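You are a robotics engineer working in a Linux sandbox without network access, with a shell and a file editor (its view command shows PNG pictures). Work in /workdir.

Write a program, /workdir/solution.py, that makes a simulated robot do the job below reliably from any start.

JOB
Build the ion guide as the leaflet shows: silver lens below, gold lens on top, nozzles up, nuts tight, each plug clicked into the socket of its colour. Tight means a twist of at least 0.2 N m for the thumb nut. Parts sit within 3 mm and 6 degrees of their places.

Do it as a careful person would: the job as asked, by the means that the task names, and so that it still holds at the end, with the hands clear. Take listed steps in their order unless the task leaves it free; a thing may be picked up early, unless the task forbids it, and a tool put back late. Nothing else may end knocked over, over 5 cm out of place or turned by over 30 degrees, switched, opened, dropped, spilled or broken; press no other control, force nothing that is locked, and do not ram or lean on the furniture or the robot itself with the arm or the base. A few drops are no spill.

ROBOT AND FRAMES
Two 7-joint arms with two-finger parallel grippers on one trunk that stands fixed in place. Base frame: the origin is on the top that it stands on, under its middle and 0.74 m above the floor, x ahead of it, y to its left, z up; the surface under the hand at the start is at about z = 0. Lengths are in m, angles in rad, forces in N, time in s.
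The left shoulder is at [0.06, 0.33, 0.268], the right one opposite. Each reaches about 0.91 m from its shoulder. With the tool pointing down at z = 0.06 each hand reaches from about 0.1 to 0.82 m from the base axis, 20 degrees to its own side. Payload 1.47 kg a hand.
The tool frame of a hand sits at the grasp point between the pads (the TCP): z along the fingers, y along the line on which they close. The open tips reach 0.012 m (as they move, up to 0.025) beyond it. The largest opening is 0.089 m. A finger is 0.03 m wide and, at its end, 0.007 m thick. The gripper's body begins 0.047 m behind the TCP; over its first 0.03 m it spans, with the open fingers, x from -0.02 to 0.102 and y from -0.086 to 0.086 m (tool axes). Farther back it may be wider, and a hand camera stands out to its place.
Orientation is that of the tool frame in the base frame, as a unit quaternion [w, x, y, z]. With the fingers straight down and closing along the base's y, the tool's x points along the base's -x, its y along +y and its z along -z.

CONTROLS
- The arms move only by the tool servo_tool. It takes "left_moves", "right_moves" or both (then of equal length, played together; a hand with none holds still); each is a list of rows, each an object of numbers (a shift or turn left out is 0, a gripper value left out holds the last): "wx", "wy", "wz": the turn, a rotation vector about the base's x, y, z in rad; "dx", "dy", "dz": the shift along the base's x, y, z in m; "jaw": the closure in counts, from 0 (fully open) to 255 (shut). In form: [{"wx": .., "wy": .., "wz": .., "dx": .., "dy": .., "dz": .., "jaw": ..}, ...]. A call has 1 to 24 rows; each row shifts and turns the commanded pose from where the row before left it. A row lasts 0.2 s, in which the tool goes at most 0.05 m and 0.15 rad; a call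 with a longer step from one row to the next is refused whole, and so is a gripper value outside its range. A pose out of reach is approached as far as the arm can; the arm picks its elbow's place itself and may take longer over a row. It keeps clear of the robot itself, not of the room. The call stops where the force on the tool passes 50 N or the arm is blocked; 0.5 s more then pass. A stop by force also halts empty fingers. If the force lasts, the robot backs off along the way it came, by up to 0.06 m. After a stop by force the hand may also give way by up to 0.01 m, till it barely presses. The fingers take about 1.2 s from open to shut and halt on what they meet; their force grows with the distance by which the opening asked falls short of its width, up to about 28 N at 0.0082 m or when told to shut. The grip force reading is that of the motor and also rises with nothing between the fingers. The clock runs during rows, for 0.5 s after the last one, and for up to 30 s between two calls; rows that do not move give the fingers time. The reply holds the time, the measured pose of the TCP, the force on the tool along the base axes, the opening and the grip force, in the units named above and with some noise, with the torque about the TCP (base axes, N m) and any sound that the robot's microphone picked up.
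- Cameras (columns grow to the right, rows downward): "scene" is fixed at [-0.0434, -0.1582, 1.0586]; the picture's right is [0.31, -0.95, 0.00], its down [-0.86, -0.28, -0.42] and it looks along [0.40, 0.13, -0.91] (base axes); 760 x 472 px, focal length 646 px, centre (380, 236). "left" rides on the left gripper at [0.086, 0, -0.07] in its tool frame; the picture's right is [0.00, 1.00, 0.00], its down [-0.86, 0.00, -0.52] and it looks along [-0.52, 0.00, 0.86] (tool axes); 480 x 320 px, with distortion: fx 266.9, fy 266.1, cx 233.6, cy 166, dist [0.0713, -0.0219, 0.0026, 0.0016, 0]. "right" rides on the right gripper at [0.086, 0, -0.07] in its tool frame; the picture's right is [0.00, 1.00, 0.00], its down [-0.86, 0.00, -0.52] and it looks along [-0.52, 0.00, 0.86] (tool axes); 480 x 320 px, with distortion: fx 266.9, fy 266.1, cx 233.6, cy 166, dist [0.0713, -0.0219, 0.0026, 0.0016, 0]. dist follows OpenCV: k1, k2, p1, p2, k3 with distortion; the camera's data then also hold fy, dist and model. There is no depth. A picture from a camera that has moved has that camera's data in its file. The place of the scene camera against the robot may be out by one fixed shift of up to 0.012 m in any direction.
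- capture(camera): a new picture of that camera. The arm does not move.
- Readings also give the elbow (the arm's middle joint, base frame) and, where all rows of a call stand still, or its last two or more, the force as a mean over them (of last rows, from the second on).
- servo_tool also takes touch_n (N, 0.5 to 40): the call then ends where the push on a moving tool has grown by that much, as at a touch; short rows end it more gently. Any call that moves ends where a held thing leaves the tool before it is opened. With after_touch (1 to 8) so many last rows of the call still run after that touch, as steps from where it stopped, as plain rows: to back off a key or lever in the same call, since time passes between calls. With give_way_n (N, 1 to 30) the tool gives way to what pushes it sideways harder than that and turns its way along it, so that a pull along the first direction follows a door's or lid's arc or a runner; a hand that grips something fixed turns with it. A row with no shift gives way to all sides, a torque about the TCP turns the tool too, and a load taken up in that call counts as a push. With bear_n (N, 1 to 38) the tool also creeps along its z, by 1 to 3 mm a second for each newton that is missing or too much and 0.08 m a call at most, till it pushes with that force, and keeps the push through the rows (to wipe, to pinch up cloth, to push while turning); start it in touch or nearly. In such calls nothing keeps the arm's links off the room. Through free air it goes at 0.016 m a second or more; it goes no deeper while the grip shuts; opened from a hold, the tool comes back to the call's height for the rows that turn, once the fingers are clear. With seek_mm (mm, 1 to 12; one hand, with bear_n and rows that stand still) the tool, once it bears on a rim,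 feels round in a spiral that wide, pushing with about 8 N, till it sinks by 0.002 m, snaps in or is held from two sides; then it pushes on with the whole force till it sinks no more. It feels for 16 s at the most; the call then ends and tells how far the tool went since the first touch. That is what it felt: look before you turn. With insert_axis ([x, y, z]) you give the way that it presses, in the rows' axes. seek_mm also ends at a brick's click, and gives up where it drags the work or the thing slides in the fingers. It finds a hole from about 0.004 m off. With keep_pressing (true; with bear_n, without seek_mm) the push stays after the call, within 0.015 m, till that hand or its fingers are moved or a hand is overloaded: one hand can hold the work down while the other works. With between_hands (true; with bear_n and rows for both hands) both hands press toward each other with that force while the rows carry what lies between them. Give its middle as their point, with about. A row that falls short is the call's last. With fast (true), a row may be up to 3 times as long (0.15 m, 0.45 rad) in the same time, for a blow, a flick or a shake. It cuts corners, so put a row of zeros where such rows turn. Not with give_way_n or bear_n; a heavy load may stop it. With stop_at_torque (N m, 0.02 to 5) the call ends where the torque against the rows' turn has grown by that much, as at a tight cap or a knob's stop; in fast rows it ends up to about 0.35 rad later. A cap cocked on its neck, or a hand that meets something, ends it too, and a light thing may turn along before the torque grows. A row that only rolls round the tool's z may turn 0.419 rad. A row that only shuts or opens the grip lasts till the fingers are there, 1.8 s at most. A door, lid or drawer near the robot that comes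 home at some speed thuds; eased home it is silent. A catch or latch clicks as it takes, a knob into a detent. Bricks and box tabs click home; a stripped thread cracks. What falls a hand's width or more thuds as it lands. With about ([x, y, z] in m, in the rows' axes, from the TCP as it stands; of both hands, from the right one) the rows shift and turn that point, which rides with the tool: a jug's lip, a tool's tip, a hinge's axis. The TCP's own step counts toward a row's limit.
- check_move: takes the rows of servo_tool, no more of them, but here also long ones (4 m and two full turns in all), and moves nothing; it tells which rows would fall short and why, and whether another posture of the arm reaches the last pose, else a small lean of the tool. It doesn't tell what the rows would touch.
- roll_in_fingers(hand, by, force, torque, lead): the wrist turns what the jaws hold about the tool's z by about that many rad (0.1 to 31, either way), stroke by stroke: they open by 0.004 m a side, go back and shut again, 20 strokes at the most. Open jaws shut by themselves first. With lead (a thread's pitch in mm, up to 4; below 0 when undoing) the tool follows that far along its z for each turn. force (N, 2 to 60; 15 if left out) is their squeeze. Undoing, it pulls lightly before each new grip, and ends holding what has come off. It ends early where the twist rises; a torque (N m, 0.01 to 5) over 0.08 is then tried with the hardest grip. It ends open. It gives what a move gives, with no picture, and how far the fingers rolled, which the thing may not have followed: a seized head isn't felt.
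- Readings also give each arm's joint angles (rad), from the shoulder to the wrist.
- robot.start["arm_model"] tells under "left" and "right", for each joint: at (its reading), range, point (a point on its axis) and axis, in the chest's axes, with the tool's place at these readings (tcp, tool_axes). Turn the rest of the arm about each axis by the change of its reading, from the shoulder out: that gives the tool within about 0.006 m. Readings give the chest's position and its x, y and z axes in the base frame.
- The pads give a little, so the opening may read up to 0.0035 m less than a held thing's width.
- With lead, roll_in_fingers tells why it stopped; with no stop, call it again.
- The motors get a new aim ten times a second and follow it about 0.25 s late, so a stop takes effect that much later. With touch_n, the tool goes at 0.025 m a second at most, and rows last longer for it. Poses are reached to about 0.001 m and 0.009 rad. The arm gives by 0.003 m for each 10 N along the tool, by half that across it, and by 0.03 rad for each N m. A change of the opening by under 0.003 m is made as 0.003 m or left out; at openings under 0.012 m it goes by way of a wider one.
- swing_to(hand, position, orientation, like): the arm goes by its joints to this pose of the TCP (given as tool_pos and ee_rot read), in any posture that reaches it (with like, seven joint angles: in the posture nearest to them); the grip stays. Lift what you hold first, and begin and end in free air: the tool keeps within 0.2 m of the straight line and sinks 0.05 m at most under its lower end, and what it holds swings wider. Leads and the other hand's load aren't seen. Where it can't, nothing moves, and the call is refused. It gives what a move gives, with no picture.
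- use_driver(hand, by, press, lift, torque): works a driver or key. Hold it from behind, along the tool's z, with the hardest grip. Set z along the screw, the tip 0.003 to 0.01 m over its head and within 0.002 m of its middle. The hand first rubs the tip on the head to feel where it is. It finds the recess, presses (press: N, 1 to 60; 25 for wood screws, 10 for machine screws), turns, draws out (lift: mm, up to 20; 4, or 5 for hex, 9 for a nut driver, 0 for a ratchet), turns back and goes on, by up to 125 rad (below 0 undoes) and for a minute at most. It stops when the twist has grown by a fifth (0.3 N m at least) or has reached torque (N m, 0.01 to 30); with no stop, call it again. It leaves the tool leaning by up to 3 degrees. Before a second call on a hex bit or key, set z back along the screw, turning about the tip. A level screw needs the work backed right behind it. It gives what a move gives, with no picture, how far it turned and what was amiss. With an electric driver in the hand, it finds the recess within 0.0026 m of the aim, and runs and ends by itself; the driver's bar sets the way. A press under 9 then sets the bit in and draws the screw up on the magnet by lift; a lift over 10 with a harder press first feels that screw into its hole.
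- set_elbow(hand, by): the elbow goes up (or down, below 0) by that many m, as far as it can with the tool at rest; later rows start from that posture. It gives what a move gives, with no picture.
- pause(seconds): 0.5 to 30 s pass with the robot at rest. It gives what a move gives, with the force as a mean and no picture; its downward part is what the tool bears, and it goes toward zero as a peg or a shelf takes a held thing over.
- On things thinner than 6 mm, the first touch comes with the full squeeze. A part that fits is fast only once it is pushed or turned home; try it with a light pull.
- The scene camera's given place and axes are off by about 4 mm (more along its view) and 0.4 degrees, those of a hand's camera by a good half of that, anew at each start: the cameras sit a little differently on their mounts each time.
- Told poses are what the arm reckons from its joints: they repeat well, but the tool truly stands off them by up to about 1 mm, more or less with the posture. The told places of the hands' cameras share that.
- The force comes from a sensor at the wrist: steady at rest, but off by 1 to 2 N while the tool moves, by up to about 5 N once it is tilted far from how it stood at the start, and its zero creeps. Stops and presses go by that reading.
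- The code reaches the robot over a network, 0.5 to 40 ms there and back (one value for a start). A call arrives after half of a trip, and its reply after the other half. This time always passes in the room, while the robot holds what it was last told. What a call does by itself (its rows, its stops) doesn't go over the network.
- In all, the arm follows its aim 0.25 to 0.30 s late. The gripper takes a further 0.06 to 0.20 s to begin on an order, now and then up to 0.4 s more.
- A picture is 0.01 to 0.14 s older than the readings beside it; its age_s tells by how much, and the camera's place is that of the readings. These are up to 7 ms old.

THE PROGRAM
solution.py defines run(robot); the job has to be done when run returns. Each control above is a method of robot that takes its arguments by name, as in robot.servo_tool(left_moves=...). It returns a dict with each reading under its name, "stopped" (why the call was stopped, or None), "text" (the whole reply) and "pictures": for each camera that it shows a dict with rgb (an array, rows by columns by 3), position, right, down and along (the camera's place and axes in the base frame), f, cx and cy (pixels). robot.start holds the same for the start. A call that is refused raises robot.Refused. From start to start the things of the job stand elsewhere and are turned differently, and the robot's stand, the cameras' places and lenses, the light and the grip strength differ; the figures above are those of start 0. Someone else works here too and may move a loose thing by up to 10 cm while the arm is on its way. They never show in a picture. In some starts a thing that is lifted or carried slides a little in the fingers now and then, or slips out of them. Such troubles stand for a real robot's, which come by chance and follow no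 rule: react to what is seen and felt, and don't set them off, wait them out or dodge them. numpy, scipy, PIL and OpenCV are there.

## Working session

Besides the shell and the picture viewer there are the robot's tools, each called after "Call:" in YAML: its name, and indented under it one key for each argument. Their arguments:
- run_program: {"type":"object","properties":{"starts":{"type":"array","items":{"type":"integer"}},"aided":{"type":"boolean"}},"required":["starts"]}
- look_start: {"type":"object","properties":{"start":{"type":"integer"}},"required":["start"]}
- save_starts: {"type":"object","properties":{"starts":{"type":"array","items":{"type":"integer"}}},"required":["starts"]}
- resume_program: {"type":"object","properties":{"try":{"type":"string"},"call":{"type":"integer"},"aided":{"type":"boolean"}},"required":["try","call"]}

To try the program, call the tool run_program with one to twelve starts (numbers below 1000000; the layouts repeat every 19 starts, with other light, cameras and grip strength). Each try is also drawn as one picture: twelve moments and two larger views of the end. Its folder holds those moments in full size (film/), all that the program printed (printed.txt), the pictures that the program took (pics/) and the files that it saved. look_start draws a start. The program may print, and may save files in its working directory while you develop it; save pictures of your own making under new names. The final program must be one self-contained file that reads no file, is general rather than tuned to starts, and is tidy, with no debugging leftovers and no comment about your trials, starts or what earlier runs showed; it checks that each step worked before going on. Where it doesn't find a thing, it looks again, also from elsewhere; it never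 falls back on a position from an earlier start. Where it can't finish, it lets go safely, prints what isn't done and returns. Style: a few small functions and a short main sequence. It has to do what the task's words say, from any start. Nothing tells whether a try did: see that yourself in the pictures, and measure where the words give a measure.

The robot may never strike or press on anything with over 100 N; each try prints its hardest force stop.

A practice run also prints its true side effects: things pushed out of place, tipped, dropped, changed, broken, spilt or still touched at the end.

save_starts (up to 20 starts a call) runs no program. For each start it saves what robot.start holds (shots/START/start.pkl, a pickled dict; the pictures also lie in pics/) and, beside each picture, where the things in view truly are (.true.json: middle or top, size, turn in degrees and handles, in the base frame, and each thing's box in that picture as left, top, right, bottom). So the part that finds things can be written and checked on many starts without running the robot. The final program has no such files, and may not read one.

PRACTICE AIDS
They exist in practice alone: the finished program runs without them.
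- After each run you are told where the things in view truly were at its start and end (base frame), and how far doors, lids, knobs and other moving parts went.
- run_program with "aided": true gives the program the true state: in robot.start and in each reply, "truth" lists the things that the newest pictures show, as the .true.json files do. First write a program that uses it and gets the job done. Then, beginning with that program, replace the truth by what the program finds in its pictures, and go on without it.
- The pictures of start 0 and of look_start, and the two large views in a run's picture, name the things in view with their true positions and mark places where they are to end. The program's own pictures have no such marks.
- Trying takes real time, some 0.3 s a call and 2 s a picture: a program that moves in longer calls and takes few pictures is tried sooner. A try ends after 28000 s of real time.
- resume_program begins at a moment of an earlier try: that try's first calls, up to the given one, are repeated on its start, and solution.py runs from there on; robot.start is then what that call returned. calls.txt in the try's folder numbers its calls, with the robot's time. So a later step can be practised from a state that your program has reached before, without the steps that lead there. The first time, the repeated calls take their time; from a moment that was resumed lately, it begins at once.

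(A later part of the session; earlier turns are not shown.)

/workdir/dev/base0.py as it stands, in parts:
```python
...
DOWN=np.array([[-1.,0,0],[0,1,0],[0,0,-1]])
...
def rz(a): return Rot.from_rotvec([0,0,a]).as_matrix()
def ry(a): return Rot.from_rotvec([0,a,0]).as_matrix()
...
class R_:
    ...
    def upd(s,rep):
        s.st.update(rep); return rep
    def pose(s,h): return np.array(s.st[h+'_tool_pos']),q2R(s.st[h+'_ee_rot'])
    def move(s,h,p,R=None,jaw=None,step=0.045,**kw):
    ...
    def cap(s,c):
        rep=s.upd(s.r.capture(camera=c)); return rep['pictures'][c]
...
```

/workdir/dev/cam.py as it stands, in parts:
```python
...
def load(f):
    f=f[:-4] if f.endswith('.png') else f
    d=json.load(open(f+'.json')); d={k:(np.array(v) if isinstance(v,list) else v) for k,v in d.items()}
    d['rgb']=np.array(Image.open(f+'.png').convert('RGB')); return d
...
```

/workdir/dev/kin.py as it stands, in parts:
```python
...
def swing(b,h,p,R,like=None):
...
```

```bash
cd /workdir; python3 - <<'E'
import pickle,numpy as np
np.set_printoptions(precision=1,suppress=True,linewidth=150)
o=np.array([0.3,0.1,0.25,0,0,0])
for t,c,m,q,k in pickle.load(open('runs/007_start7/log.pkl','rb')):
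    print(t,*[f'{v:.1f}' for v in (c-o)[:4]*1000],'|',*[f'{v:.1f}' for v in (m-o)[:3]*1000],*[f'{v:.0f}' for v in (m-o)[3:]*1000])
E
```

```text
x 0.3 0.0 0.0 0.0 | 0.1 0.0 0.0 3 1 1
x 0.6 0.0 0.0 0.0 | 0.1 0.0 0.0 3 1 1
x 0.9 0.0 0.0 0.0 | 1.1 0.5 0.1 3 1 1
x 1.2 0.0 0.0 0.0 | 1.0 0.4 0.1 3 1 1
x 1.5 0.0 0.0 0.0 | 1.0 0.4 0.1 3 1 1
x 1.8 0.0 0.0 0.0 | 2.0 0.5 0.1 3 1 1
x 2.1 0.0 0.0 0.0 | 1.9 0.5 0.1 3 1 1
x 2.4 0.0 0.0 0.0 | 1.9 0.5 0.1 3 1 1
x 2.7 0.0 0.0 0.0 | 3.3 -0.6 -0.3 3 1 1
x 3.0 0.0 0.0 0.0 | 3.3 -0.6 -0.1 3 1 1
x 3.3 0.0 0.0 0.0 | 3.3 -0.6 -0.2 3 1 1
x 3.6 0.0 0.0 0.0 | 3.3 -0.6 -0.2 3 1 1
x 3.9 0.0 0.0 0.0 | 4.1 -0.2 0.0 3 1 1
x 4.2 0.0 0.0 0.0 | 4.1 -0.3 0.0 3 1 1
y 4.2 0.3 0.0 0.0 | 4.1 -0.3 0.0 3 1 1
y 4.2 0.6 0.0 0.0 | 4.1 0.8 0.2 0 0 1
y 4.2 0.9 0.0 0.0 | 4.0 0.7 0.2 3 1 1
y 4.2 1.2 0.0 0.0 | 4.0 0.7 0.2 3 1 1
y 4.2 1.5 0.0 0.0 | 3.8 1.8 0.0 0 0 1
y 4.2 1.8 0.0 0.0 | 3.8 1.7 -0.1 3 1 1
y 4.2 2.1 0.0 0.0 | 3.8 1.7 -0.1 3 1 1
y 4.2 2.4 0.0 0.0 | 3.7 2.8 -0.2 0 0 1
y 4.2 2.7 0.0 0.0 | 3.7 2.8 -0.2 3 1 1
y 4.2 3.0 0.0 0.0 | 3.7 2.8 -0.2 3 1 1
z 4.2 3.0 -0.3 0.0 | 3.7 2.8 -0.2 3 1 1
z 4.2 3.0 -0.6 0.0 | 3.7 2.8 -0.2 3 1 1
z 4.2 3.0 -0.9 0.0 | 3.7 2.8 -1.4 3 1 1
z 4.2 3.0 -1.2 0.0 | 3.7 2.8 -1.3 3 1 1
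z 4.2 3.0 -1.5 0.0 | 3.7 2.8 -1.3 3 1 1
z 4.2 3.0 -1.8 0.0 | 3.7 2.9 -2.1 3 1 1
z 4.2 3.0 -2.1 0.0 | 3.8 2.9 -1.9 3 1 1
z 4.2 3.0 -2.4 0.0 | 3.8 2.9 -1.9 3 1 1
wx 4.2 3.0 -2.4 3.0 | 3.8 2.9 -1.9 3 1 1
wx 4.2 3.0 -2.4 6.0 | 3.8 2.9 -1.9 3 1 1
wx 4.2 3.0 -2.4 9.0 | 3.9 2.7 -2.0 10 1 1
wx 4.2 3.0 -2.4 12.0 | 3.8 2.8 -2.0 10 1 1
wx 4.2 3.0 -2.4 15.0 | 3.8 2.8 -2.0 10 1 1
wx 4.2 3.0 -2.4 18.0 | 3.9 2.7 -2.0 18 3 -0
wx 4.2 3.0 -2.4 21.0 | 3.9 2.7 -2.0 18 3 -0
wx 4.2 3.0 -2.4 24.0 | 3.8 2.7 -2.0 18 3 -0
out 12.4 -10.8 -10.7 24.0 | 12.3 -11.5 -10.3 19 4 -0
back 4.2 3.0 -2.4 24.0 | 3.9 3.5 -3.1 22 0 -0
out -24.8 21.8 5.0 24.0 | -25.0 21.8 4.5 22 -2 -2
back 4.2 3.0 -2.4 24.0 | 4.8 3.3 -3.0 25 3 -0
out 10.6 16.8 -1.6 24.0 | 10.1 17.0 -2.2 23 -1 -0
back 4.2 3.0 -2.4 24.0 | 4.2 2.6 -2.2 23 -1 -0
out 30.3 22.0 -11.4 24.0 | 30.1 22.7 -11.7 22 0 -2
back 4.2 3.0 -2.4 24.0 | 3.7 3.6 -2.4 25 -2 -0
out 25.6 -25.0 1.7 24.0 | 25.8 -25.5 1.3 24 1 -0
back 4.2 3.0 -2.4 24.0 | 4.2 2.7 -3.0 22 -2 -0
out -15.3 24.8 -1.7 24.0 | -15.6 25.3 -2.2 23 -1 -0
back 4.2 3.0 -2.4 24.0 | 4.3 2.8 -2.6 26 -0 -0
out -7.8 -1.6 -10.9 24.0 | -8.0 -1.5 -10.5 23 -1 -0
back 4.2 3.0 -2.4 24.0 | 4.3 3.5 -1.8 23 -1 -0
out -18.3 13.2 0.2 24.0 | -18.5 12.9 -0.2 22 -2 -2
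back 4.2 3.0 -2.4 24.0 | 4.9 3.3 -2.7 24 1 -0
out 11.1 -4.0 6.5 24.0 | 10.7 -3.8 6.0 23 -1 -0
back 4.2 3.0 -2.4 24.0 | 4.7 2.7 -2.3 23 -1 -0
out 33.1 14.1 0.3 24.0 | 33.4 14.0 0.2 22 0 -0
back 4.2 3.0 -2.4 24.0 | 4.2 3.5 -2.1 24 -3 -2
out 15.5 -3.7 -9.0 24.0 | 16.0 -4.1 -8.6 23 -1 -0
back 4.2 3.0 -2.4 24.0 | 3.6 3.3 -2.2 23 -1 -0
out 17.5 4.5 -5.8 24.0 | 17.5 4.8 -5.7 24 1 -0
back 4.2 3.0 -2.4 24.0 | 3.8 2.6 -2.5 21 -1 -0
out 3.4 26.4 5.4 24.0 | 3.3 26.2 5.0 21 -1 -0
back 4.2 3.0 -2.4 24.0 | 3.8 2.5 -2.4 26 -0 -0
out -4.3 7.3 -5.6 24.0 | -4.2 7.0 -6.0 23 -1 -0
back 4.2 3.0 -2.4 24.0 | 4.4 3.3 -2.5 23 -1 -0
touch 4.5 3.0 -2.4 24.0 | 4.2 3.3 -2.6 23 -1 -0
touch 4.8 3.0 -2.4 24.0 | 4.2 3.3 -2.6 23 -1 -0
touch 5.1 3.0 -2.4 24.0 | 5.4 3.4 -2.7 23 -1 -0
touch 5.4 3.0 -2.4 24.0 | 5.3 3.3 -2.7 23 -1 -0
touch 5.7 3.0 -2.4 24.0 | 5.3 3.3 -2.7 23 -1 -0
touch 6.0 3.0 -2.4 24.0 | 5.3 3.3 -2.7 23 -1 -0
touch 6.3 3.0 -2.4 24.0 | 6.4 3.4 -2.6 23 -1 -0
touch 6.6 3.0 -2.4 24.0 | 6.3 3.4 -2.6 23 -1 -0
give 6.9 3.0 -2.4 24.0 | 6.3 3.4 -2.6 23 -1 -0
give 7.2 3.0 -2.4 24.0 | 7.7 2.6 -2.6 23 -1 -0
give 7.5 3.0 -2.4 24.0 | 7.6 2.6 -2.6 23 -1 -0
give 7.8 3.0 -2.4 24.0 | 7.7 2.6 -2.6 23 -1 -0
give 8.1 3.0 -2.4 24.0 | 8.5 3.0 -2.7 23 -1 -0
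give 8.4 3.0 -2.4 24.0 | 8.4 3.0 -2.7 23 -1 -0
```

```bash
cd /workdir
cat > dev/t1.py <<'E'
def T(yaw,tilt=0): return rz(yaw)@ry(tilt)@DOWN
def jaw(w): return float(np.clip((0.0885-w)/0.000346,0,255))
def tip(w): return 0.012+np.sqrt(.055**2-((w-.018)/2)**2)-.042
def brief(r,h,tag=''):
    extra={k:v for k,v in r.items() if not k.startswith(('left_','right_','chest','left j','right j')) and k not in ('text','truth','pictures','clock','stopped')}
    print(tag,r['clock'],r['stopped'],r[h+'_tool_pos'],r[h+'_contact_force'],r[h+'_opening'],r[h+'_finger_force'],extra)
def run(robot):
    b=R_(robot); h='left'
    b.move('right',[0.40,-0.35,0.35])
    def sv(rows,**kw): return b.upd(robot.servo_tool(**{h+'_moves':rows},**kw))
    def pick(xy,yaw,w,zt):
        R=T(yaw); swing(b,h,[*xy,0.27],R); sv([{'jaw':jaw(w+0.014)}])
        b.move(h,[*xy,zt+tip(w)+0.02],R); b.move(h,[*xy,zt+tip(w)],R)
        brief(sv([{'jaw':255}]),h,'grip'); b.move(h,[*xy,0.27],R); b.cap(h)
    def thread(xy,yaw,w,below,depth):
        R=T(yaw); swing(b,h,[*xy,0.27],R); z=0.178+tip(w)+below
        b.move(h,[*xy,z+0.01],R); b.move(h,[*xy,z+0.004],R); b.cap(h)
        r=sv([{'dz':-0.002}]*7,touch_n=3); brief(r,h,'down')
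        if r['stopped']:
            r=sv([{}]*2,bear_n=6,seek_mm=3); brief(r,h,'seek')
        p=b.pose(h)[0]; n=int((p[2]-(z-depth))/0.005)
        r=sv([{'dz':-0.005}]*n,touch_n=8); brief(r,h,'slide'); b.cap(h)
        brief(sv([{'jaw':jaw(w+0.014)}]),h,'open'); b.cap(h)
        p=b.pose(h)[0]; b.move(h,[p[0],p[1],0.27]); r=robot.capture(camera='scene')
        print([(t['name'],t['centre'],t['tilt']) for t in r['truth'] if np.hypot(t['centre'][0]-.274,t['centre'][1]-.094)<.07])
    c=np.array([0.274,0.094]); a=np.radians(94); u=np.array([np.cos(a),np.sin(a)])
    pick([0.331,0.292],np.radians(93),0.05,0.013); thread(c,a,0.05,-0.002,0.092)
    pick([0.375,0.404],np.pi,0.017,0.002); thread(c+0.045*u,np.pi,0.017,0.002,0.066)
    pick([0.206,0.328],np.pi/2,0.017,0.002); thread(c-0.045*u,np.pi,0.017,0.002,0.066)
    pick([0.276,0.515],np.radians(121),0.05,0.002); thread(c,a,0.05,0.002,0.095)
E
cat dev/base0.py dev/kin.py dev/t1.py > solution.py
```

```text
(no output)
```

Call:
run_program:
  starts: [7]
  aided: true

```text
start 7: the program ran to its end; ended at 115 s after 75 calls; force stops 0; side effects: none; picture: runs/008_start7/film.png
truly, at the start (base frame, m): guide flange middle [0.274, 0.094, 0.089], turned 94.0 degrees; entrance lens middle [0.331, 0.292, 0.021], turned -87.0 degrees; exit lens middle [0.411, 0.296, 0.021], turned -87.0 degrees; rod yoke middle [0.276, 0.515, 0.005], turned -59.0 degrees; rod yoke middle [0.271, -0.039, 0.005], turned 158.0 degrees; lens spacer middle [0.375, 0.404, 0.006], turned 92.0 degrees; lens spacer middle [0.169, 0.228, 0.006], turned 119.0 degrees; pole rod middle [0.396, -0.059, 0.057], turned -97.0 degrees; pole rod middle [0.39, -0.105, 0.057], turned -97.0 degrees; pole rod middle [0.385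, -0.151, 0.057], turned -97.0 degrees; pole rod middle [0.379, -0.196, 0.057], turned -97.0 degrees; thumb nut middle [0.4, -0.28, 0.01], turned 40.0 degrees; thumb nut middle [0.288, -0.363, 0.01], turned -151.0 degrees; red shorting plug middle [0.09, 0.098, 0.007], turned -109.0 degrees; blue shorting plug middle [0.201, -0.16, 0.007], turned -68.0 degrees; ion guide leaflet middle [0.582, 0.017, 0.133], turned -89.0 degrees
truly, at the end (base frame, m): guide flange middle [0.274, 0.094, 0.089], turned 94.0 degrees; entrance lens middle [0.274, 0.094, 0.024], turned -86.0 degrees; exit lens middle [0.41, 0.296, 0.021], turned -87.0 degrees; rod yoke middle [0.274, 0.094, 0.035], turned -86.0 degrees; rod yoke middle [0.271, -0.039, 0.005], turned 158.0 degrees; lens spacer middle [0.169, 0.228, 0.006], turned 119.0 degrees; lens spacer middle [0.206, 0.328, 0.006], turned 15.0 degrees; lens spacer middle [0.162, 0.388, 0.006], turned -64.0 degrees; pole rod middle [0.396, -0.059, 0.057], turned -97.0 degrees; pole rod middle [0.39, -0.105, 0.057], turned -97.0 degrees; pole rod middle [0.385, -0.151, 0.057], turned -97.0 degrees; pole rod middle [0.379, -0.196, 0.057], turned -97.0 degrees; thumb nut middle [0.4, -0.28, 0.01], turned 40.0 degrees; thumb nut middle [0.288, -0.363, 0.01], turned -151.0 degrees; red shorting plug middle [0.09, 0.098, 0.007], turned -109.0 degrees; blue shorting plug middle [0.201, -0.16, 0.007], turned -68.0 degrees
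8, 0.3277, 0.0876] [-0.2, -0.2, 0.0] 0.0 22.5 {}
swing left [0.277 0.049 0.27 ] [ 0.81 -0.42  0.08  2.32  0.04  1.23  0.88] -> [0.796, -0.414, 0.101, 2.323, 0.045, 1.234, 0.873] None 58.0 3.9 err [-0.0004 -0.0006 -0.0004]
down 61.5 stopped in row 6 (left hand): the force on the tool changed by as much as was asked; the commanded pose now lies on the row's line, as far along as the tool got [0.2762, 0.0495, 0.2018] [-0.4, 0.1, 0.7] 0.0 22.9 {'stopped in row 6 (left hand)': "the force on the tool changed by as much as was asked; the commanded pose now lies on the row's line, as far along as the tool got"}
seek 78.6 None [0.2748, 0.0461, 0.202] [1.9, -0.6, 5.9] 0.0 22.4 {'the left tool went since the first touch': [-0.0017, -0.0031, 0.0]}
slide 79.6 stopped in row 2 (left hand): the force on the tool changed by as much as was asked; the commanded pose now lies on the row's line, as far along as the tool got [0.2734, 0.0473, 0.2021] [-0.4, 1.3, 2.4] 0.0 22.5 {'stopped in row 2 (left hand)': "the force on the tool changed by as much as was asked; the commanded pose now lies on the row's line, as far along as the tool got"}
open 81.0 None [0.2734, 0.0473, 0.202] [-0.3, -0.7, 0.1] 0.0307 0.1 {}
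[('guide flange', [0.274, 0.094, 0.089], 0), ('entrance lens', [0.274, 0.094, 0.024], 0), ('lens spacer', [0.271, 0.138, 0.028], 0)]
swing left [0.276 0.515 0.27 ] [-0.47 -0.69 -0.19  2.5  -0.12  1.32 -1.61] -> [-0.442, -0.695, -0.208, 2.505, -0.134, 1.323, -1.597] None 85.5 5.7 err [-0.0005 -0.0003 -0.0005]
grip 91.2 None [0.276, 0.5149, 0.0246] [0.1, -0.4, 0.0] 0.05 27.8 {}
swing left [0.274 0.094 0.27 ] [ 0.9  -0.55 -0.06  2.42 -0.03  1.27 -0.64] -> [0.881, -0.546, -0.038, 2.421, -0.019, 1.269, -0.644] None 95.5 8.2 err [-0.0005 -0.0006  0.0003]
down 98.8 stopped in row 5 (left hand): the force on the tool changed by as much as was asked; the commanded pose now lies on the row's line, as far along as the tool got [0.2737, 0.0937, 0.2007] [0.6, -1.4, -2.5] 0.05 27.5 {'stopped in row 5 (left hand)': "the force on the tool changed by as much as was asked; the commanded pose now lies on the row's line, as far along as the tool got"}
seek 111.4 None [0.2738, 0.0938, 0.1218] [0.7, -3.4, -0.8] 0.05 27.4 {}
slide 112.3 None [0.2738, 0.0936, 0.1108] [0.5, -0.5, -1.8] 0.05 27.9 {}
open 113.5 None [0.2728, 0.0945, 0.111] [0.0, -0.2, -0.1] 0.0645 0.0 {}
[('guide flange', [0.274, 0.094, 0.089], 0), ('entrance lens', [0.274, 0.094, 0.024], 0), ('rod yoke', [0.274, 0.094, 0.035], 5)]
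```

```bash
cd /workdir; grep -v ^swing runs/008_start7/printed.txt | cut -c1-400 | head -20
```

```text
grip 13.0 None [0.3313, 0.2919, 0.0353] [-0.2, -0.2, 0.2] 0.05 27.3 {}
down 20.2 None [0.2736, 0.0941, 0.1888] [-0.3, -0.4, -2.0] 0.05 27.3 {}
slide 24.0 None [0.2736, 0.094, 0.1081] [-0.1, -0.2, -2.1] 0.05 26.8 {}
open 25.2 None [0.2738, 0.0942, 0.1091] [-0.1, 0.0, -0.1] 0.0645 0.0 {}
[('guide flange', [0.274, 0.094, 0.089], 0), ('entrance lens', [0.274, 0.094, 0.024], 0)]
grip 33.8 None [0.3754, 0.4035, 0.0274] [0.0, 0.1, 0.1] 0.0168 27.9 {}
down 41.1 None [0.2711, 0.1386, 0.1946] [-0.2, -0.1, -0.3] 0.0168 28.3 {}
slide 43.8 None [0.2713, 0.1386, 0.1398] [-0.4, -0.4, -0.2] 0.0168 27.4 {}
open 45.0 None [0.2713, 0.1386, 0.1398] [-0.4, -0.1, 0.0] 0.0307 0.1 {}
[('guide flange', [0.274, 0.094, 0.089], 0), ('entrance lens', [0.274, 0.094, 0.024], 0), ('lens spacer', [0.271, 0.139, 0.028], 0)]
grip 54.0 None [0.2078, 0.3277, 0.0876] [-0.2, -0.2, 0.0] 0.0 22.5 {}
down 61.5 stopped in row 6 (left hand): the force on the tool changed by as much as was asked; the commanded pose now lies on the row's line, as far along as the tool got [0.2762, 0.0495, 0.2018] [-0.4, 0.1, 0.7] 0.0 22.9 {'stopped in row 6 (left hand)': "the force on the tool changed by as much as was asked; the commanded pose now lies on the row's line, as far along as the tool got"}
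seek 78.6 None [0.2748, 0.0461, 0.202] [1.9, -0.6, 5.9] 0.0 22.4 {'the left tool went since the first touch': [-0.0017, -0.0031, 0.0]}
slide 79.6 stopped in row 2 (left hand): the force on the tool changed by as much as was asked; the commanded pose now lies on the row's line, as far along as the tool got [0.2734, 0.0473, 0.2021] [-0.4, 1.3, 2.4] 0.0 22.5 {'stopped in row 2 (left hand)': "the force on the tool changed by as much as was asked; the commanded pose now lies on the row's line, as far along as the tool got"}
open 81.0 None [0.2734, 0.0473, 0.202] [-0.3, -0.7, 0.1] 0.0307 0.1 {}
[('guide flange', [0.274, 0.094, 0.089], 0), ('entrance lens', [0.274, 0.094, 0.024], 0), ('lens spacer', [0.271, 0.138, 0.028], 0)]
grip 91.2 None [0.276, 0.5149, 0.0246] [0.1, -0.4, 0.0] 0.05 27.8 {}
down 98.8 stopped in row 5 (left hand): the force on the tool changed by as much as was asked; the commanded pose now lies on the row's line, as far along as the tool got [0.2737, 0.0937, 0.2007] [0.6, -1.4, -2.5] 0.05 27.5 {'stopped in row 5 (left hand)': "the force on the tool changed by as much as was asked; the commanded pose now lies on the row's line, as far along as the tool got"}
seek 111.4 None [0.2738, 0.0938, 0.1218] [0.7, -3.4, -0.8] 0.05 27.4 {}
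slide 112.3 None [0.2738, 0.0936, 0.1108] [0.5, -0.5, -1.8] 0.05 27.9 {}
```

```bash
cd /workdir
cat > dev/t2.py <<'E'
def T(yaw,tilt=0): return rz(yaw)@ry(tilt)@DOWN
def jaw(w): return float(np.clip((0.0885-w)/0.000346,0,255))
def tip(w): return 0.012+np.sqrt(.055**2-((w-.018)/2)**2)-.042
def brief(r,h,tag=''):
    extra={k:v for k,v in r.items() if not k.startswith(('left_','right_','chest','left j','right j','stopped')) and k not in ('text','truth','pictures','clock','stopped')}
    print(tag,r['clock'],(r['stopped'] or '')[:60],r[h+'_tool_pos'],r[h+'_contact_force'],r[h+'_ft_torque'],r[h+'_opening'],r[h+'_finger_force'],extra)
def run(robot):
    b=R_(robot); h='left'
    b.move('right',[0.35,-0.45,0.35])
    def sv(rows,**kw): return b.upd(robot.servo_tool(**{h+'_moves':rows},**kw))
    def truth(n=''):
        r=robot.capture(camera=h); print([(t['name'],t['centre'],t['yaw'],t['tilt']) for t in r['truth'] if np.hypot(t['centre'][0]-.274,t['centre'][1]-.094)<.07 and n in t['name']])
    def pick(xy,yaw,w,zt,zs=0.27):
        R=T(yaw); swing(b,h,[*xy,zs],R); sv([{'jaw':jaw(w+0.014)}])
        b.move(h,[*xy,zt+tip(w)+0.04],R); b.cap(h); b.move(h,[*xy,zt+tip(w)],R)
        brief(sv([{'jaw':255}]),h,'grip'); b.move(h,[*xy,zs],R); b.cap(h)
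    def probe(xy,R,z,offs,depth=0.005):
        for o in offs:
            b.move(h,[xy[0]+o[0]/1000,xy[1]+o[1]/1000,z+0.003],R); p0=b.pose(h)[0]; f0=np.array(b.st[h+'_contact_force'])
            r=sv([{'dz':-(0.003+depth)/4}]*4,touch_n=12); p=b.pose(h)[0]
            print('  off',((p0[:2]-xy)*1000).round(1),'end',((p-[*xy,z])*1000).round(1),'F',(np.array(r[h+'_contact_force'])-f0).round(1),'stop' if r['stopped'] else '')
            b.move(h,[p[0],p[1],z+0.003])
    def thread(xy,yaw,z,depth,w,offs,zs=0.27):
        R=T(yaw); swing(b,h,[*xy,zs],R)
        b.move(h,[xy[0],xy[1],z+0.05],R); b.cap(h)
        b.move(h,[*xy,z+0.01],R); b.cap(h)
        probe(xy,R,z,offs); truth('flange')
        b.move(h,[*xy,z+0.003],R)
        r=sv([{'dz':-0.002}]*4,touch_n=7); brief(r,h,'down')
        if r['stopped']:
            r=sv([{}]*2,bear_n=6,seek_mm=3); brief(r,h,'seek')
        p=b.pose(h)[0]; n=int((p[2]-(z-depth))/0.005)
        if n>0: r=sv([{'dz':-0.005}]*n,touch_n=8); brief(r,h,'slide')
        if w:
            brief(sv([{'jaw':jaw(w+0.008)}]),h,'open')
            p=b.pose(h)[0]; b.move(h,[p[0],p[1],zs]); truth()
    c=np.array([0.274,0.094]); a=np.radians(94); u=np.array([np.cos(a),np.sin(a)]); v=np.array([-u[1],u[0]])
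    offs=[(0,0),(1,0),(-1,0),(0,1),(0,-1),(1.6,0),(-1.6,0),(0,1.6),(0,-1.6),(2.3,0),(-2.3,0)]
    pick([0.331,0.292],np.radians(93),0.05,0.013); thread(c,a,0.178+tip(0.05)-0.002,0.092,0.05,offs)
    pick([0.375,0.404],np.pi,0.017,0.002); thread(c+0.045*u,np.pi,0.178+0.027,0.066,0.017,offs)
    swing(b,h,[0.35,0.45,0.3],T(np.pi)); h='right'
    pick([0.169,0.228],np.radians(-70),0.017,0.002); thread(c-0.045*u,np.pi,0.178+0.027,0.066,0.017,[])
    pick([0.271,-0.039],np.radians(158),0.05,0.002); thread(c,a+np.pi,0.178+tip(0.05)+0.002,0.095,0.05,offs)
    pick([0.39,-0.105],np.pi,0.008,0.103,0.34); thread(c+0.0106*(u+v),np.pi,0.044+0.1+tip(0.008),0.011,0.008,[(0,0),(1.5,0),(-1.5,0),(0,1.5),(0,-1.5),(2.5,0),(-2.5,0),(0,2.5),(0,-2.5)],0.34)
    pick([0.4,-0.28],np.pi,0.027,0.009); thread(c-0.045*u,np.pi,0.178+tip(0.027)+0.009,0.0,0,[(0,0),(1,0),(-1,0),(0,1),(0,-1)])
    brief(sv([{}]*2,bear_n=5),h,'bear'); truth('nut')
    for i in range(2):
        r=b.upd(robot.roll_in_fingers(hand=h,by=12,force=15,torque=0.3,lead=1.0)); brief(r,h,'roll'); truth('nut')
E
cat dev/base0.py dev/kin.py dev/t2.py > solution.py
```

```text
(no output)
```

Call:
run_program:
  starts: [7]
  aided: true

```text
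start 7: the program ran to its end; ended at 394 s after 266 calls; force stops 0; side effects: none; picture: runs/009_start7/film.png
truly, at the start (base frame, m): guide flange middle [0.274, 0.094, 0.089], turned 94.0 degrees; entrance lens middle [0.331, 0.292, 0.021], turned -87.0 degrees; exit lens middle [0.411, 0.296, 0.021], turned -87.0 degrees; rod yoke middle [0.276, 0.515, 0.005], turned -59.0 degrees; rod yoke middle [0.271, -0.039, 0.005], turned 158.0 degrees; lens spacer middle [0.375, 0.404, 0.006], turned 92.0 degrees; lens spacer middle [0.169, 0.228, 0.006], turned 119.0 degrees; pole rod middle [0.396, -0.059, 0.057], turned -97.0 degrees; pole rod middle [0.39, -0.105, 0.057], turned -97.0 degrees; pole rod middle [0.385, -0.151, 0.057], turned -97.0 degrees; pole rod middle [0.379, -0.196, 0.057], turned -97.0 degrees; thumb nut middle [0.4, -0.28, 0.01], turned 40.0 degrees; thumb nut middle [0.288, -0.363, 0.01], turned -151.0 degrees; red shorting plug middle [0.09, 0.098, 0.007], turned -109.0 degrees; blue shorting plug middle [0.201, -0.16, 0.007], turned -68.0 degrees; ion guide leaflet middle [0.582, 0.017, 0.133], turned -89.0 degrees
truly, at the end (base frame, m): guide flange middle [0.274, 0.093, 0.089], turned 94.0 degrees; entrance lens middle [0.287, 0.097, 0.029], turned -69.0 degrees; exit lens middle [0.411, 0.296, 0.021], turned -87.0 degrees; rod yoke middle [0.276, 0.515, 0.005], turned -59.0 degrees; rod yoke middle [0.274, 0.093, 0.039], turned -86.0 degrees; lens spacer middle [0.271, 0.138, 0.031], turned 96.0 degrees; lens spacer middle [0.169, 0.228, 0.006], turned 119.0 degrees; lens spacer middle [0.206, 0.328, 0.006], turned 15.0 degrees; lens spacer middle [0.162, 0.388, 0.006], turned -64.0 degrees; pole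 rod middle [0.396, -0.059, 0.057], turned -97.0 degrees; pole rod middle [0.257, 0.1, 0.088], turned -105.0 degrees; pole rod middle [0.385, -0.151, 0.057], turned -97.0 degrees; pole rod middle [0.379, -0.196, 0.057], turned -97.0 degrees; thumb nut middle [0.277, 0.049, 0.172], turned 110.0 degrees; red shorting plug middle [0.09, 0.098, 0.007], turned -109.0 degrees; blue shorting plug middle [0.201, -0.16, 0.007], turned -68.0 degrees
nd [-1.2  0.3 -4.6] F [0.4 0.1 0.2] 
  off [0.  1.5] end [ 0.   1.3 -5. ] F [-0.2  0.4  0.2] 
  off [ 0.1 -0.8] end [ 0.3 -0.9 -5.3] F [-0.2  0.2  0.3] 
  off [2.7 0.7] end [3.3 2.8 1. ] F [-0.2 -0.8 10.1] 
  off [-2.9 -1. ] end [-2.   1.4  0.6] F [-1.  -0.4 10.6] 
  off [-0.7  1.3] end [1.  3.7 0.4] F [-0.7 -0.3 11.4] 
  off [-1.2 -2.9] end [-0.1 -0.6  0. ] F [-0.4 -1.9 -6.7] stop
[('guide flange', [0.274, 0.094, 0.089], 94.0, 0)]
down 241.1 stopped in row 4 (right hand): the force on the tool changed [0.2633, 0.1047, 0.1688] [-0.5, -0.4, -0.3] [-0.04, -0.01, 0.01] 0.0075 27.9 {}
seek 256.7 stopped in row 2 (right hand): it sank and bears again, or i [0.2631, 0.1033, 0.1605] [-0.4, -0.6, 0.4] [0.1, -0.03, 0.01] 0.0075 28.2 {'the right tool went since the first touch': [-0.0005, -0.0014, -0.0084]}
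open 257.9  [0.2632, 0.1033, 0.1604] [-0.3, -0.4, -0.2] [0.05, -0.04, 0.01] 0.0165 0.2 {}
[('guide flange', [0.274, 0.094, 0.089], 94.0, 0), ('entrance lens', [0.287, 0.097, 0.029], -69.0, 7), ('rod yoke', [0.274, 0.094, 0.039], -86.0, 8), ('lens spacer', [0.271, 0.138, 0.031], 96.0, 7), ('pole rod', [0.257, 0.1, 0.088], -105.0, 8)]
swing right [ 0.4  -0.28  0.27] [ 0.13 -0.45  0.01  2.35  0.    1.24  0.14] -> [0.133, -0.454, 0.009, 2.354, 0.007, 1.243, 0.141] None 261.1 3.4 err [-0.0002 -0.0002 -0.0002]
grip 266.0  [0.4005, -0.2796, 0.0344] [-0.4, 0.0, -0.1] [0.01, -0.06, -0.01] 0.0265 28.1 {}
swing right [0.277 0.049 0.27 ] [ 0.96 -0.13  0.09  2.06  0.01  1.21  1.04] -> [0.916, -0.134, 0.124, 2.065, 0.021, 1.211, 1.03] None 270.3 5.9 err [ 0.0009 -0.0007  0.0003]
  off [0.1 0.2] end [-0.   0.3 -5.3] F [-0.1 -0.4 -0.1] 
  off [1.7 0.4] end [ 1.1  0.7 -3.2] F [-0.3  0.  -0.1] 
  off [-0.2 -0.9] end [ 0.1  0.3 -5. ] F [ 0.3 -0.4 -0.2] 
  off [-0.8  1. ] end [ 0.1  0.9 -1.3] F [-0.2 -2.7  4.8] 
  off [ 0.4 -1.2] end [ 0.6 -0.4 -4.4] F [0.  0.7 0.4] 
[('guide flange', [0.274, 0.094, 0.089], 94.0, 0)]
down 290.7  [0.2775, 0.0487, 0.2064] [-0.1, -0.1, -0.1] [0.06, -0.02, 0.0] 0.0265 27.6 {}
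bear 291.7  [0.2775, 0.049, 0.2021] [0.2, 0.0, -0.2] [0.05, 0.0, 0.01] 0.0265 27.7 {}
[('thumb nut', [0.277, 0.048, 0.178], 42.0, 2)]
roll 342.7  [0.2776, 0.0492, 0.2003] [-0.2, -0.2, -0.3] [0.04, -0.02, 0.0] 0.0405 0.1 {'fingers rolled': 12.008, 'strokes': 6}
[('thumb nut', [0.277, 0.049, 0.174], 77.0, 0)]
roll 393.7  [0.2778, 0.049, 0.1969] [-0.2, -0.1, -0.1] [0.02, -0.03, -0.01] 0.0393 0.0 {'fingers rolled': 12.008, 'strokes': 6}
[('thumb nut', [0.277, 0.049, 0.172], 110.0, 0)]
```

```bash
cd /workdir; grep -v ^swing runs/009_start7/printed.txt | cut -c1-330 | head -90
```

```text
grip 14.2  [0.3314, 0.2929, 0.0367] [0.0, 0.1, 0.4] [0.03, -0.01, 0.02] 0.05 27.3 {}
  off [0.  0.2] end [-0.2  0.2 -6.2] F [0.1 0.1 0. ] 
  off [ 1.  -0.5] end [ 1.7 -1.2  0.9] F [0.5 0.4 0.9] stop
  off [-1.  -0.5] end [-0.5  0.1 -0.1] F [-0.3  0.4 -0.2] stop
  off [0.5 1.3] end [ 0.2  0.8 -5.1] F [-2.  -0.8 -0.1] 
  off [0.5 0.3] end [ 0.4  0.1 -5. ] F [-0.5 -0.1 -0.4] 
  off [ 0.5 -0.2] end [ 0.7 -0.1 -4.2] F [-1.5  1.1  2.4] 
  off [-0.1  0.2] end [-0.2  0.1 -3. ] F [-0.7  1.1  1.9] 
STOP stopped in row 1 (left hand): the held thing left the tool; the commanded pose is now the measured one
  off [0.  1.1] end [0.4 1.3 3.8] F [-0.1  1.3 -0.4] stop
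  off [ 0.2 -0.7] end [ 0.2 -0.8  3.9] F [-0.1 -2.  -4.8] stop
  off [ 2.  -0.9] end [ 2.3 -0.7  3.5] F [ 0.9 -0.3 -3.3] stop
  off [-2.3  0.1] end [-1.9  0.2  3.5] F [-1.8  0.3 -0.3] stop
[('guide flange', [0.274, 0.094, 0.089], 94.0, 0)]
down 54.1 stopped in row 4 (left hand): the force on the tool changed  [0.2732, 0.0941, 0.2023] [-0.4, 0.0, 0.5] [0.02, -0.02, 0.0] 0.0 22.6 {}
seek 68.5  [0.2735, 0.0986, 0.1216] [-0.3, -0.2, 0.0] [0.03, -0.05, 0.0] 0.0 22.0 {'the left tool went since the first touch': [-0.0001, 0.0047, -0.0803]}
slide 69.5  [0.2735, 0.0985, 0.1124] [0.3, -0.3, -0.2] [0.04, 0.05, 0.0] 0.0 22.0 {}
open 71.0  [0.2735, 0.0985, 0.1124] [0.0, -0.2, -0.2] [0.04, -0.01, 0.0] 0.058 0.0 {}
[('guide flange', [0.274, 0.094, 0.089], 94.0, 0), ('entrance lens', [0.292, 0.1, 0.049], -61.0, 17)]
grip 79.3  [0.3748, 0.4043, 0.027] [-0.2, -0.1, 0.1] [0.02, -0.04, 0.0] 0.0168 28.1 {}
  off [ 0.1 -0.2] end [ 0.2 -0.7 -5.6] F [ 0.4  0.1 -0.1] 
  off [ 0.9 -0.1] end [ 1.1 -0.5 -5.3] F [-0.3 -0.2 -0.7] 
  off [-0.7  0. ] end [-0.2  0.4 -4.6] F [ 2.3 -0.2  1. ] 
  off [0.1 0.5] end [ 0.3  0.6 -4.3] F [-0.6 -2.8  1.2] 
  off [ 0.4 -2. ] end [ 0.5 -1.8 -1.2] F [-2.9  3.9  9.5] 
  off [ 1.6 -0.1] end [ 1.6 -0.5 -1.6] F [-2.7  2.3  6.6] 
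  off [-1.3  0.2] end [-0.3 -0.4 -3.6] F [2.4 1.  0.5] 
  off [0.1 1.5] end [ 0.1  0.5 -4.1] F [ 1.2 -2.3  1.3] 
  off [-0.8 -1.6] end [ 0.6 -1.5 -1.3] F [-1.4  3.7  8.3] 
  off [2.6 0.2] end [ 2.8 -0.4 -0.6] F [-3.5  2.6  8.8] 
  off [-2.4  0.6] end [-0.7 -0.2 -2. ] F [1.3 0.  5.9] 
[('guide flange', [0.274, 0.094, 0.089], 94.0, 0)]
down 118.5  [0.2713, 0.1391, 0.1993] [0.1, -0.2, 0.1] [0.03, 0.02, 0.01] 0.0168 27.5 {}
slide 121.5  [0.2711, 0.139, 0.1395] [0.0, -0.3, 0.0] [0.01, -0.05, 0.0] 0.0168 27.5 {}
open 122.5  [0.2711, 0.139, 0.1395] [-0.2, -0.2, -0.1] [0.03, -0.03, 0.01] 0.0248 0.2 {}
[('guide flange', [0.274, 0.094, 0.089], 94.0, 0), ('entrance lens', [0.287, 0.097, 0.048], -69.0, 18), ('lens spacer', [0.271, 0.139, 0.068], 93.0, 6)]
REFUSED right [0.169 0.228 0.27 ] it found no way there; nothing moved
grip 134.3  [0.1746, 0.2039, 0.0749] [-0.1, -0.2, 0.0] [0.05, -0.02, 0.0] 0.0 23.0 {}
[('guide flange', [0.274, 0.094, 0.089], 94.0, 0)]
down 141.4  [0.2772, 0.049, 0.2029] [-0.8, -1.4, 5.6] [-0.02, -0.01, 0.0] 0.0 22.2 {}
slide 142.4 stopped in row 2 (right hand): the force on the tool changed [0.2771, 0.0489, 0.2029] [0.3, 0.0, 0.5] [0.04, 0.01, 0.0] 0.0 22.7 {}
open 143.5  [0.2771, 0.0489, 0.2028] [0.0, -0.2, 0.0] [0.03, 0.0, 0.0] 0.0248 0.1 {}
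[('guide flange', [0.274, 0.094, 0.089], 94.0, 0), ('entrance lens', [0.287, 0.097, 0.048], -69.0, 18), ('lens spacer', [0.271, 0.139, 0.068], 93.0, 6)]
grip 151.2  [0.2705, -0.0397, 0.0238] [0.1, 0.1, 0.3] [-0.01, -0.09, 0.01] 0.05 27.5 {}
  off [-0.5  0.3] end [-0.3  0.3 -6.1] F [-1.4 -1.5  0.4] 
  off [-0.3  0.4] end [ 0.4  0.5 -4.1] F [ 0.7 -0.5  0.7] 
  off [-0.1  0.2] end [-0.2  0.6 -3.5] F [ 0.  -0.5  2.3] 
  off [-0.2  0.3] end [ 0.   0.4 -4.4] F [-0.7 -3.   1.7] 
  off [0.1 0.1] end [ 0.1  0.5 -3. ] F [-0.6 -0.4  2.5] 
  off [0.5 0.3] end [ 0.3  0.6 -3.6] F [-0.3 -1.   2.8] 
  off [ 0.  -0.4] end [-0.4  0.2 -2.5] F [-0.2  0.4  3.1] 
  off [0.4 0.5] end [ 0.5  0.5 -4.2] F [ 0.5 -0.8  0.1] 
  off [ 0.  -0.2] end [ 0.3  0.3 -3.6] F [-0.5 -0.6  1.7] 
  off [0.7 0.1] end [ 0.8  0.6 -3.9] F [-1.5 -1.9  3.1] 
  off [-0.2 -0.1] end [-0.1  0.5 -2.8] F [-0.8 -0.6  2.2] 
[('guide flange', [0.274, 0.093, 0.089], 94.0, 0)]
down 191.3  [0.2737, 0.0942, 0.1992] [-0.6, 4.3, -1.0] [0.09, -0.03, 0.0] 0.05 27.2 {}
slide 195.4  [0.2743, 0.0945, 0.1092] [-0.7, 3.7, -0.3] [0.13, -0.04, 0.01] 0.05 27.1 {}
open 197.0  [0.2744, 0.0946, 0.1093] [-0.3, -0.2, -0.1] [0.02, -0.04, 0.0] 0.0585 0.0 {}
[('guide flange', [0.274, 0.094, 0.089], 94.0, 0), ('entrance lens', [0.287, 0.097, 0.047], -69.0, 17), ('rod yoke', [0.274, 0.094, 0.073], -87.0, 5), ('lens spacer', [0.271, 0.138, 0.066], 91.0, 8)]
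grip 205.5  [0.3901, -0.1052, 0.1279] [-0.3, -0.4, 0.0] [0.05, -0.05, 0.0] 0.008 27.2 {}
  off [-0.5 -0.5] end [1.  2.  1.1] F [-0.2 -0.5  9.8] 
  off [ 0.5 -0.8] end [ 1.6  0.9 -0.5] F [-0.5 -1.2 -3.9] stop
  off [-1.8  0.6] end [-1.2  0.3 -4.6] F [0.4 0.1 0.2] 
  off [0.  1.5] end [ 0.   1.3 -5. ] F [-0.2  0.4  0.2] 
  off [ 0.1 -0.8] end [ 0.3 -0.9 -5.3] F [-0.2  0.2  0.3] 
  off [2.7 0.7] end [3.3 2.8 1. ] F [-0.2 -0.8 10.1] 
  off [-2.9 -1. ] end [-2.   1.4  0.6] F [-1.  -0.4 10.6] 
  off [-0.7  1.3] end [1.  3.7 0.4] F [-0.7 -0.3 11.4] 
  off [-1.2 -2.9] end [-0.1 -0.6  0. ] F [-0.4 -1.9 -6.7] stop
[('guide flange', [0.274, 0.094, 0.089], 94.0, 0)]
down 241.1 stopped in row 4 (right hand): the force on the tool changed [0.2633, 0.1047, 0.1688] [-0.5, -0.4, -0.3] [-0.04, -0.01, 0.01] 0.0075 27.9 {}
seek 256.7 stopped in row 2 (right hand): it sank and bears again, or i [0.2631, 0.1033, 0.1605] [-0.4, -0.6, 0.4] [0.1, -0.03, 0.01] 0.0075 28.2 {'the right tool went since the first touch': [-0.0005, -0.0014, -0.0084]}
open 257.9  [0.2632, 0.1033, 0.1604] [-0.3, -0.4, -0.2] [0.05, -0.04, 0.01] 0.0165 0.2 {}
[('guide flange', [0.274, 0.094, 0.089], 94.0, 0), ('entrance lens', [0.287, 0.097, 0.029], -69.0, 7), ('rod yoke', [0.274, 0.094, 0.039], -86.0, 8), ('lens spacer', [0.271, 0.138, 0.031], 96.0, 7), ('pole rod', [0.257, 0.1, 0.088], -105.0, 8)]
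grip 266.0  [0.4005, -0.2796, 0.0344] [-0.4, 0.0, -0.1] [0.01, -0.06, -0.01] 0.0265 28.1 {}
  off [0.1 0.2] end [-0.   0.3 -5.3] F [-0.1 -0.4 -0.1] 
  off [1.7 0.4] end [ 1.1  0.7 -3.2] F [-0.3  0.  -0.1] 
  off [-0.2 -0.9] end [ 0.1  0.3 -5. ] F [ 0.3 -0.4 -0.2] 
  off [-0.8  1. ] end [ 0.1  0.9 -1.3] F [-0.2 -2.7  4.8] 
  off [ 0.4 -1.2] end [ 0.6 -0.4 -4.4] F [0.  0.7 0.4] 
[('guide flange', [0.274, 0.094, 0.089], 94.0, 0)]
down 290.7  [0.2775, 0.0487, 0.2064] [-0.1, -0.1, -0.1] [0.06, -0.02, 0.0] 0.0265 27.6 {}
bear 291.7  [0.2775, 0.049, 0.2021] [0.2, 0.0, -0.2] [0.05, 0.0, 0.01] 0.0265 27.7 {}
[('thumb nut', [0.277, 0.048, 0.178], 42.0, 2)]
roll 342.7  [0.2776, 0.0492, 0.2003] [-0.2, -0.2, -0.3] [0.04, -0.02, 0.0] 0.0405 0.1 {'fingers rolled': 12.008, 'strokes': 6}
[('thumb nut', [0.277, 0.049, 0.174], 77.0, 0)]
roll 393.7  [0.2778, 0.049, 0.1969] [-0.2, -0.1, -0.1] [0.02, -0.03, -0.01] 0.0393 0.0 {'fingers rolled': 12.008, 'strokes': 6}
[('thumb nut', [0.277, 0.049, 0.172], 110.0, 0)]
```

```bash
cd /workdir; ls -la --time-style=full-iso solution.py runs/009_start7 | cut -c30-
cat dev/base0.py dev/kin.py > solution.py; cat >> solution.py <<'E'
def T(yaw,tilt=0): return rz(yaw)@ry(tilt)@DOWN
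def run(robot):
    b=R_(robot); t0=time.time(); print('start',t0%10000)
    for h,s in (('right',-1),('left',1)):
        p,R=b.pose(h); b.move(h,[p[0],p[1],0.34])
        swing(b,h,[0.25,s*0.62,0.35],T(s*1.0+np.pi))
    b.cap('scene')
    for h,s in (('right',-1),('left',1)):
        for xy,az,tilt in (([0.30,0.62],0.9,0.3),([0.45,0.36],0.1,0.45),([0.42,0.05],-0.65,0.45),([0.22,0.10],-1.0,0.1)):
            t=time.time()
            if swing(b,h,[xy[0],s*xy[1],0.33],T(s*az+np.pi,tilt)): 
                t1=time.time(); b.cap(h); print('times',t1-t,time.time()-t1)
        swing(b,h,[0.25,s*0.62,0.35],T(s*1.0+np.pi))
    print('end',time.time()%10000,time.time()-t0)
E
```

```text
 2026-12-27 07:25:50.461786830 +0000 solution.py



4096 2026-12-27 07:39:50.169749119 +0000 .
4096 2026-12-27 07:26:16.181785675 +0000 ..
5773 1970-01-01 00:00:00.000000000 +0000 calls.txt
4096 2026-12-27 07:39:50.145749121 +0000 film
6621 1970-01-01 00:00:00.000000000 +0000 film.png
4096 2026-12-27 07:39:12.575297286 +0000 pics
9060 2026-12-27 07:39:12.577750808 +0000 printed.txt
7074 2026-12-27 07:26:16.191431910 +0000 solution.py
```

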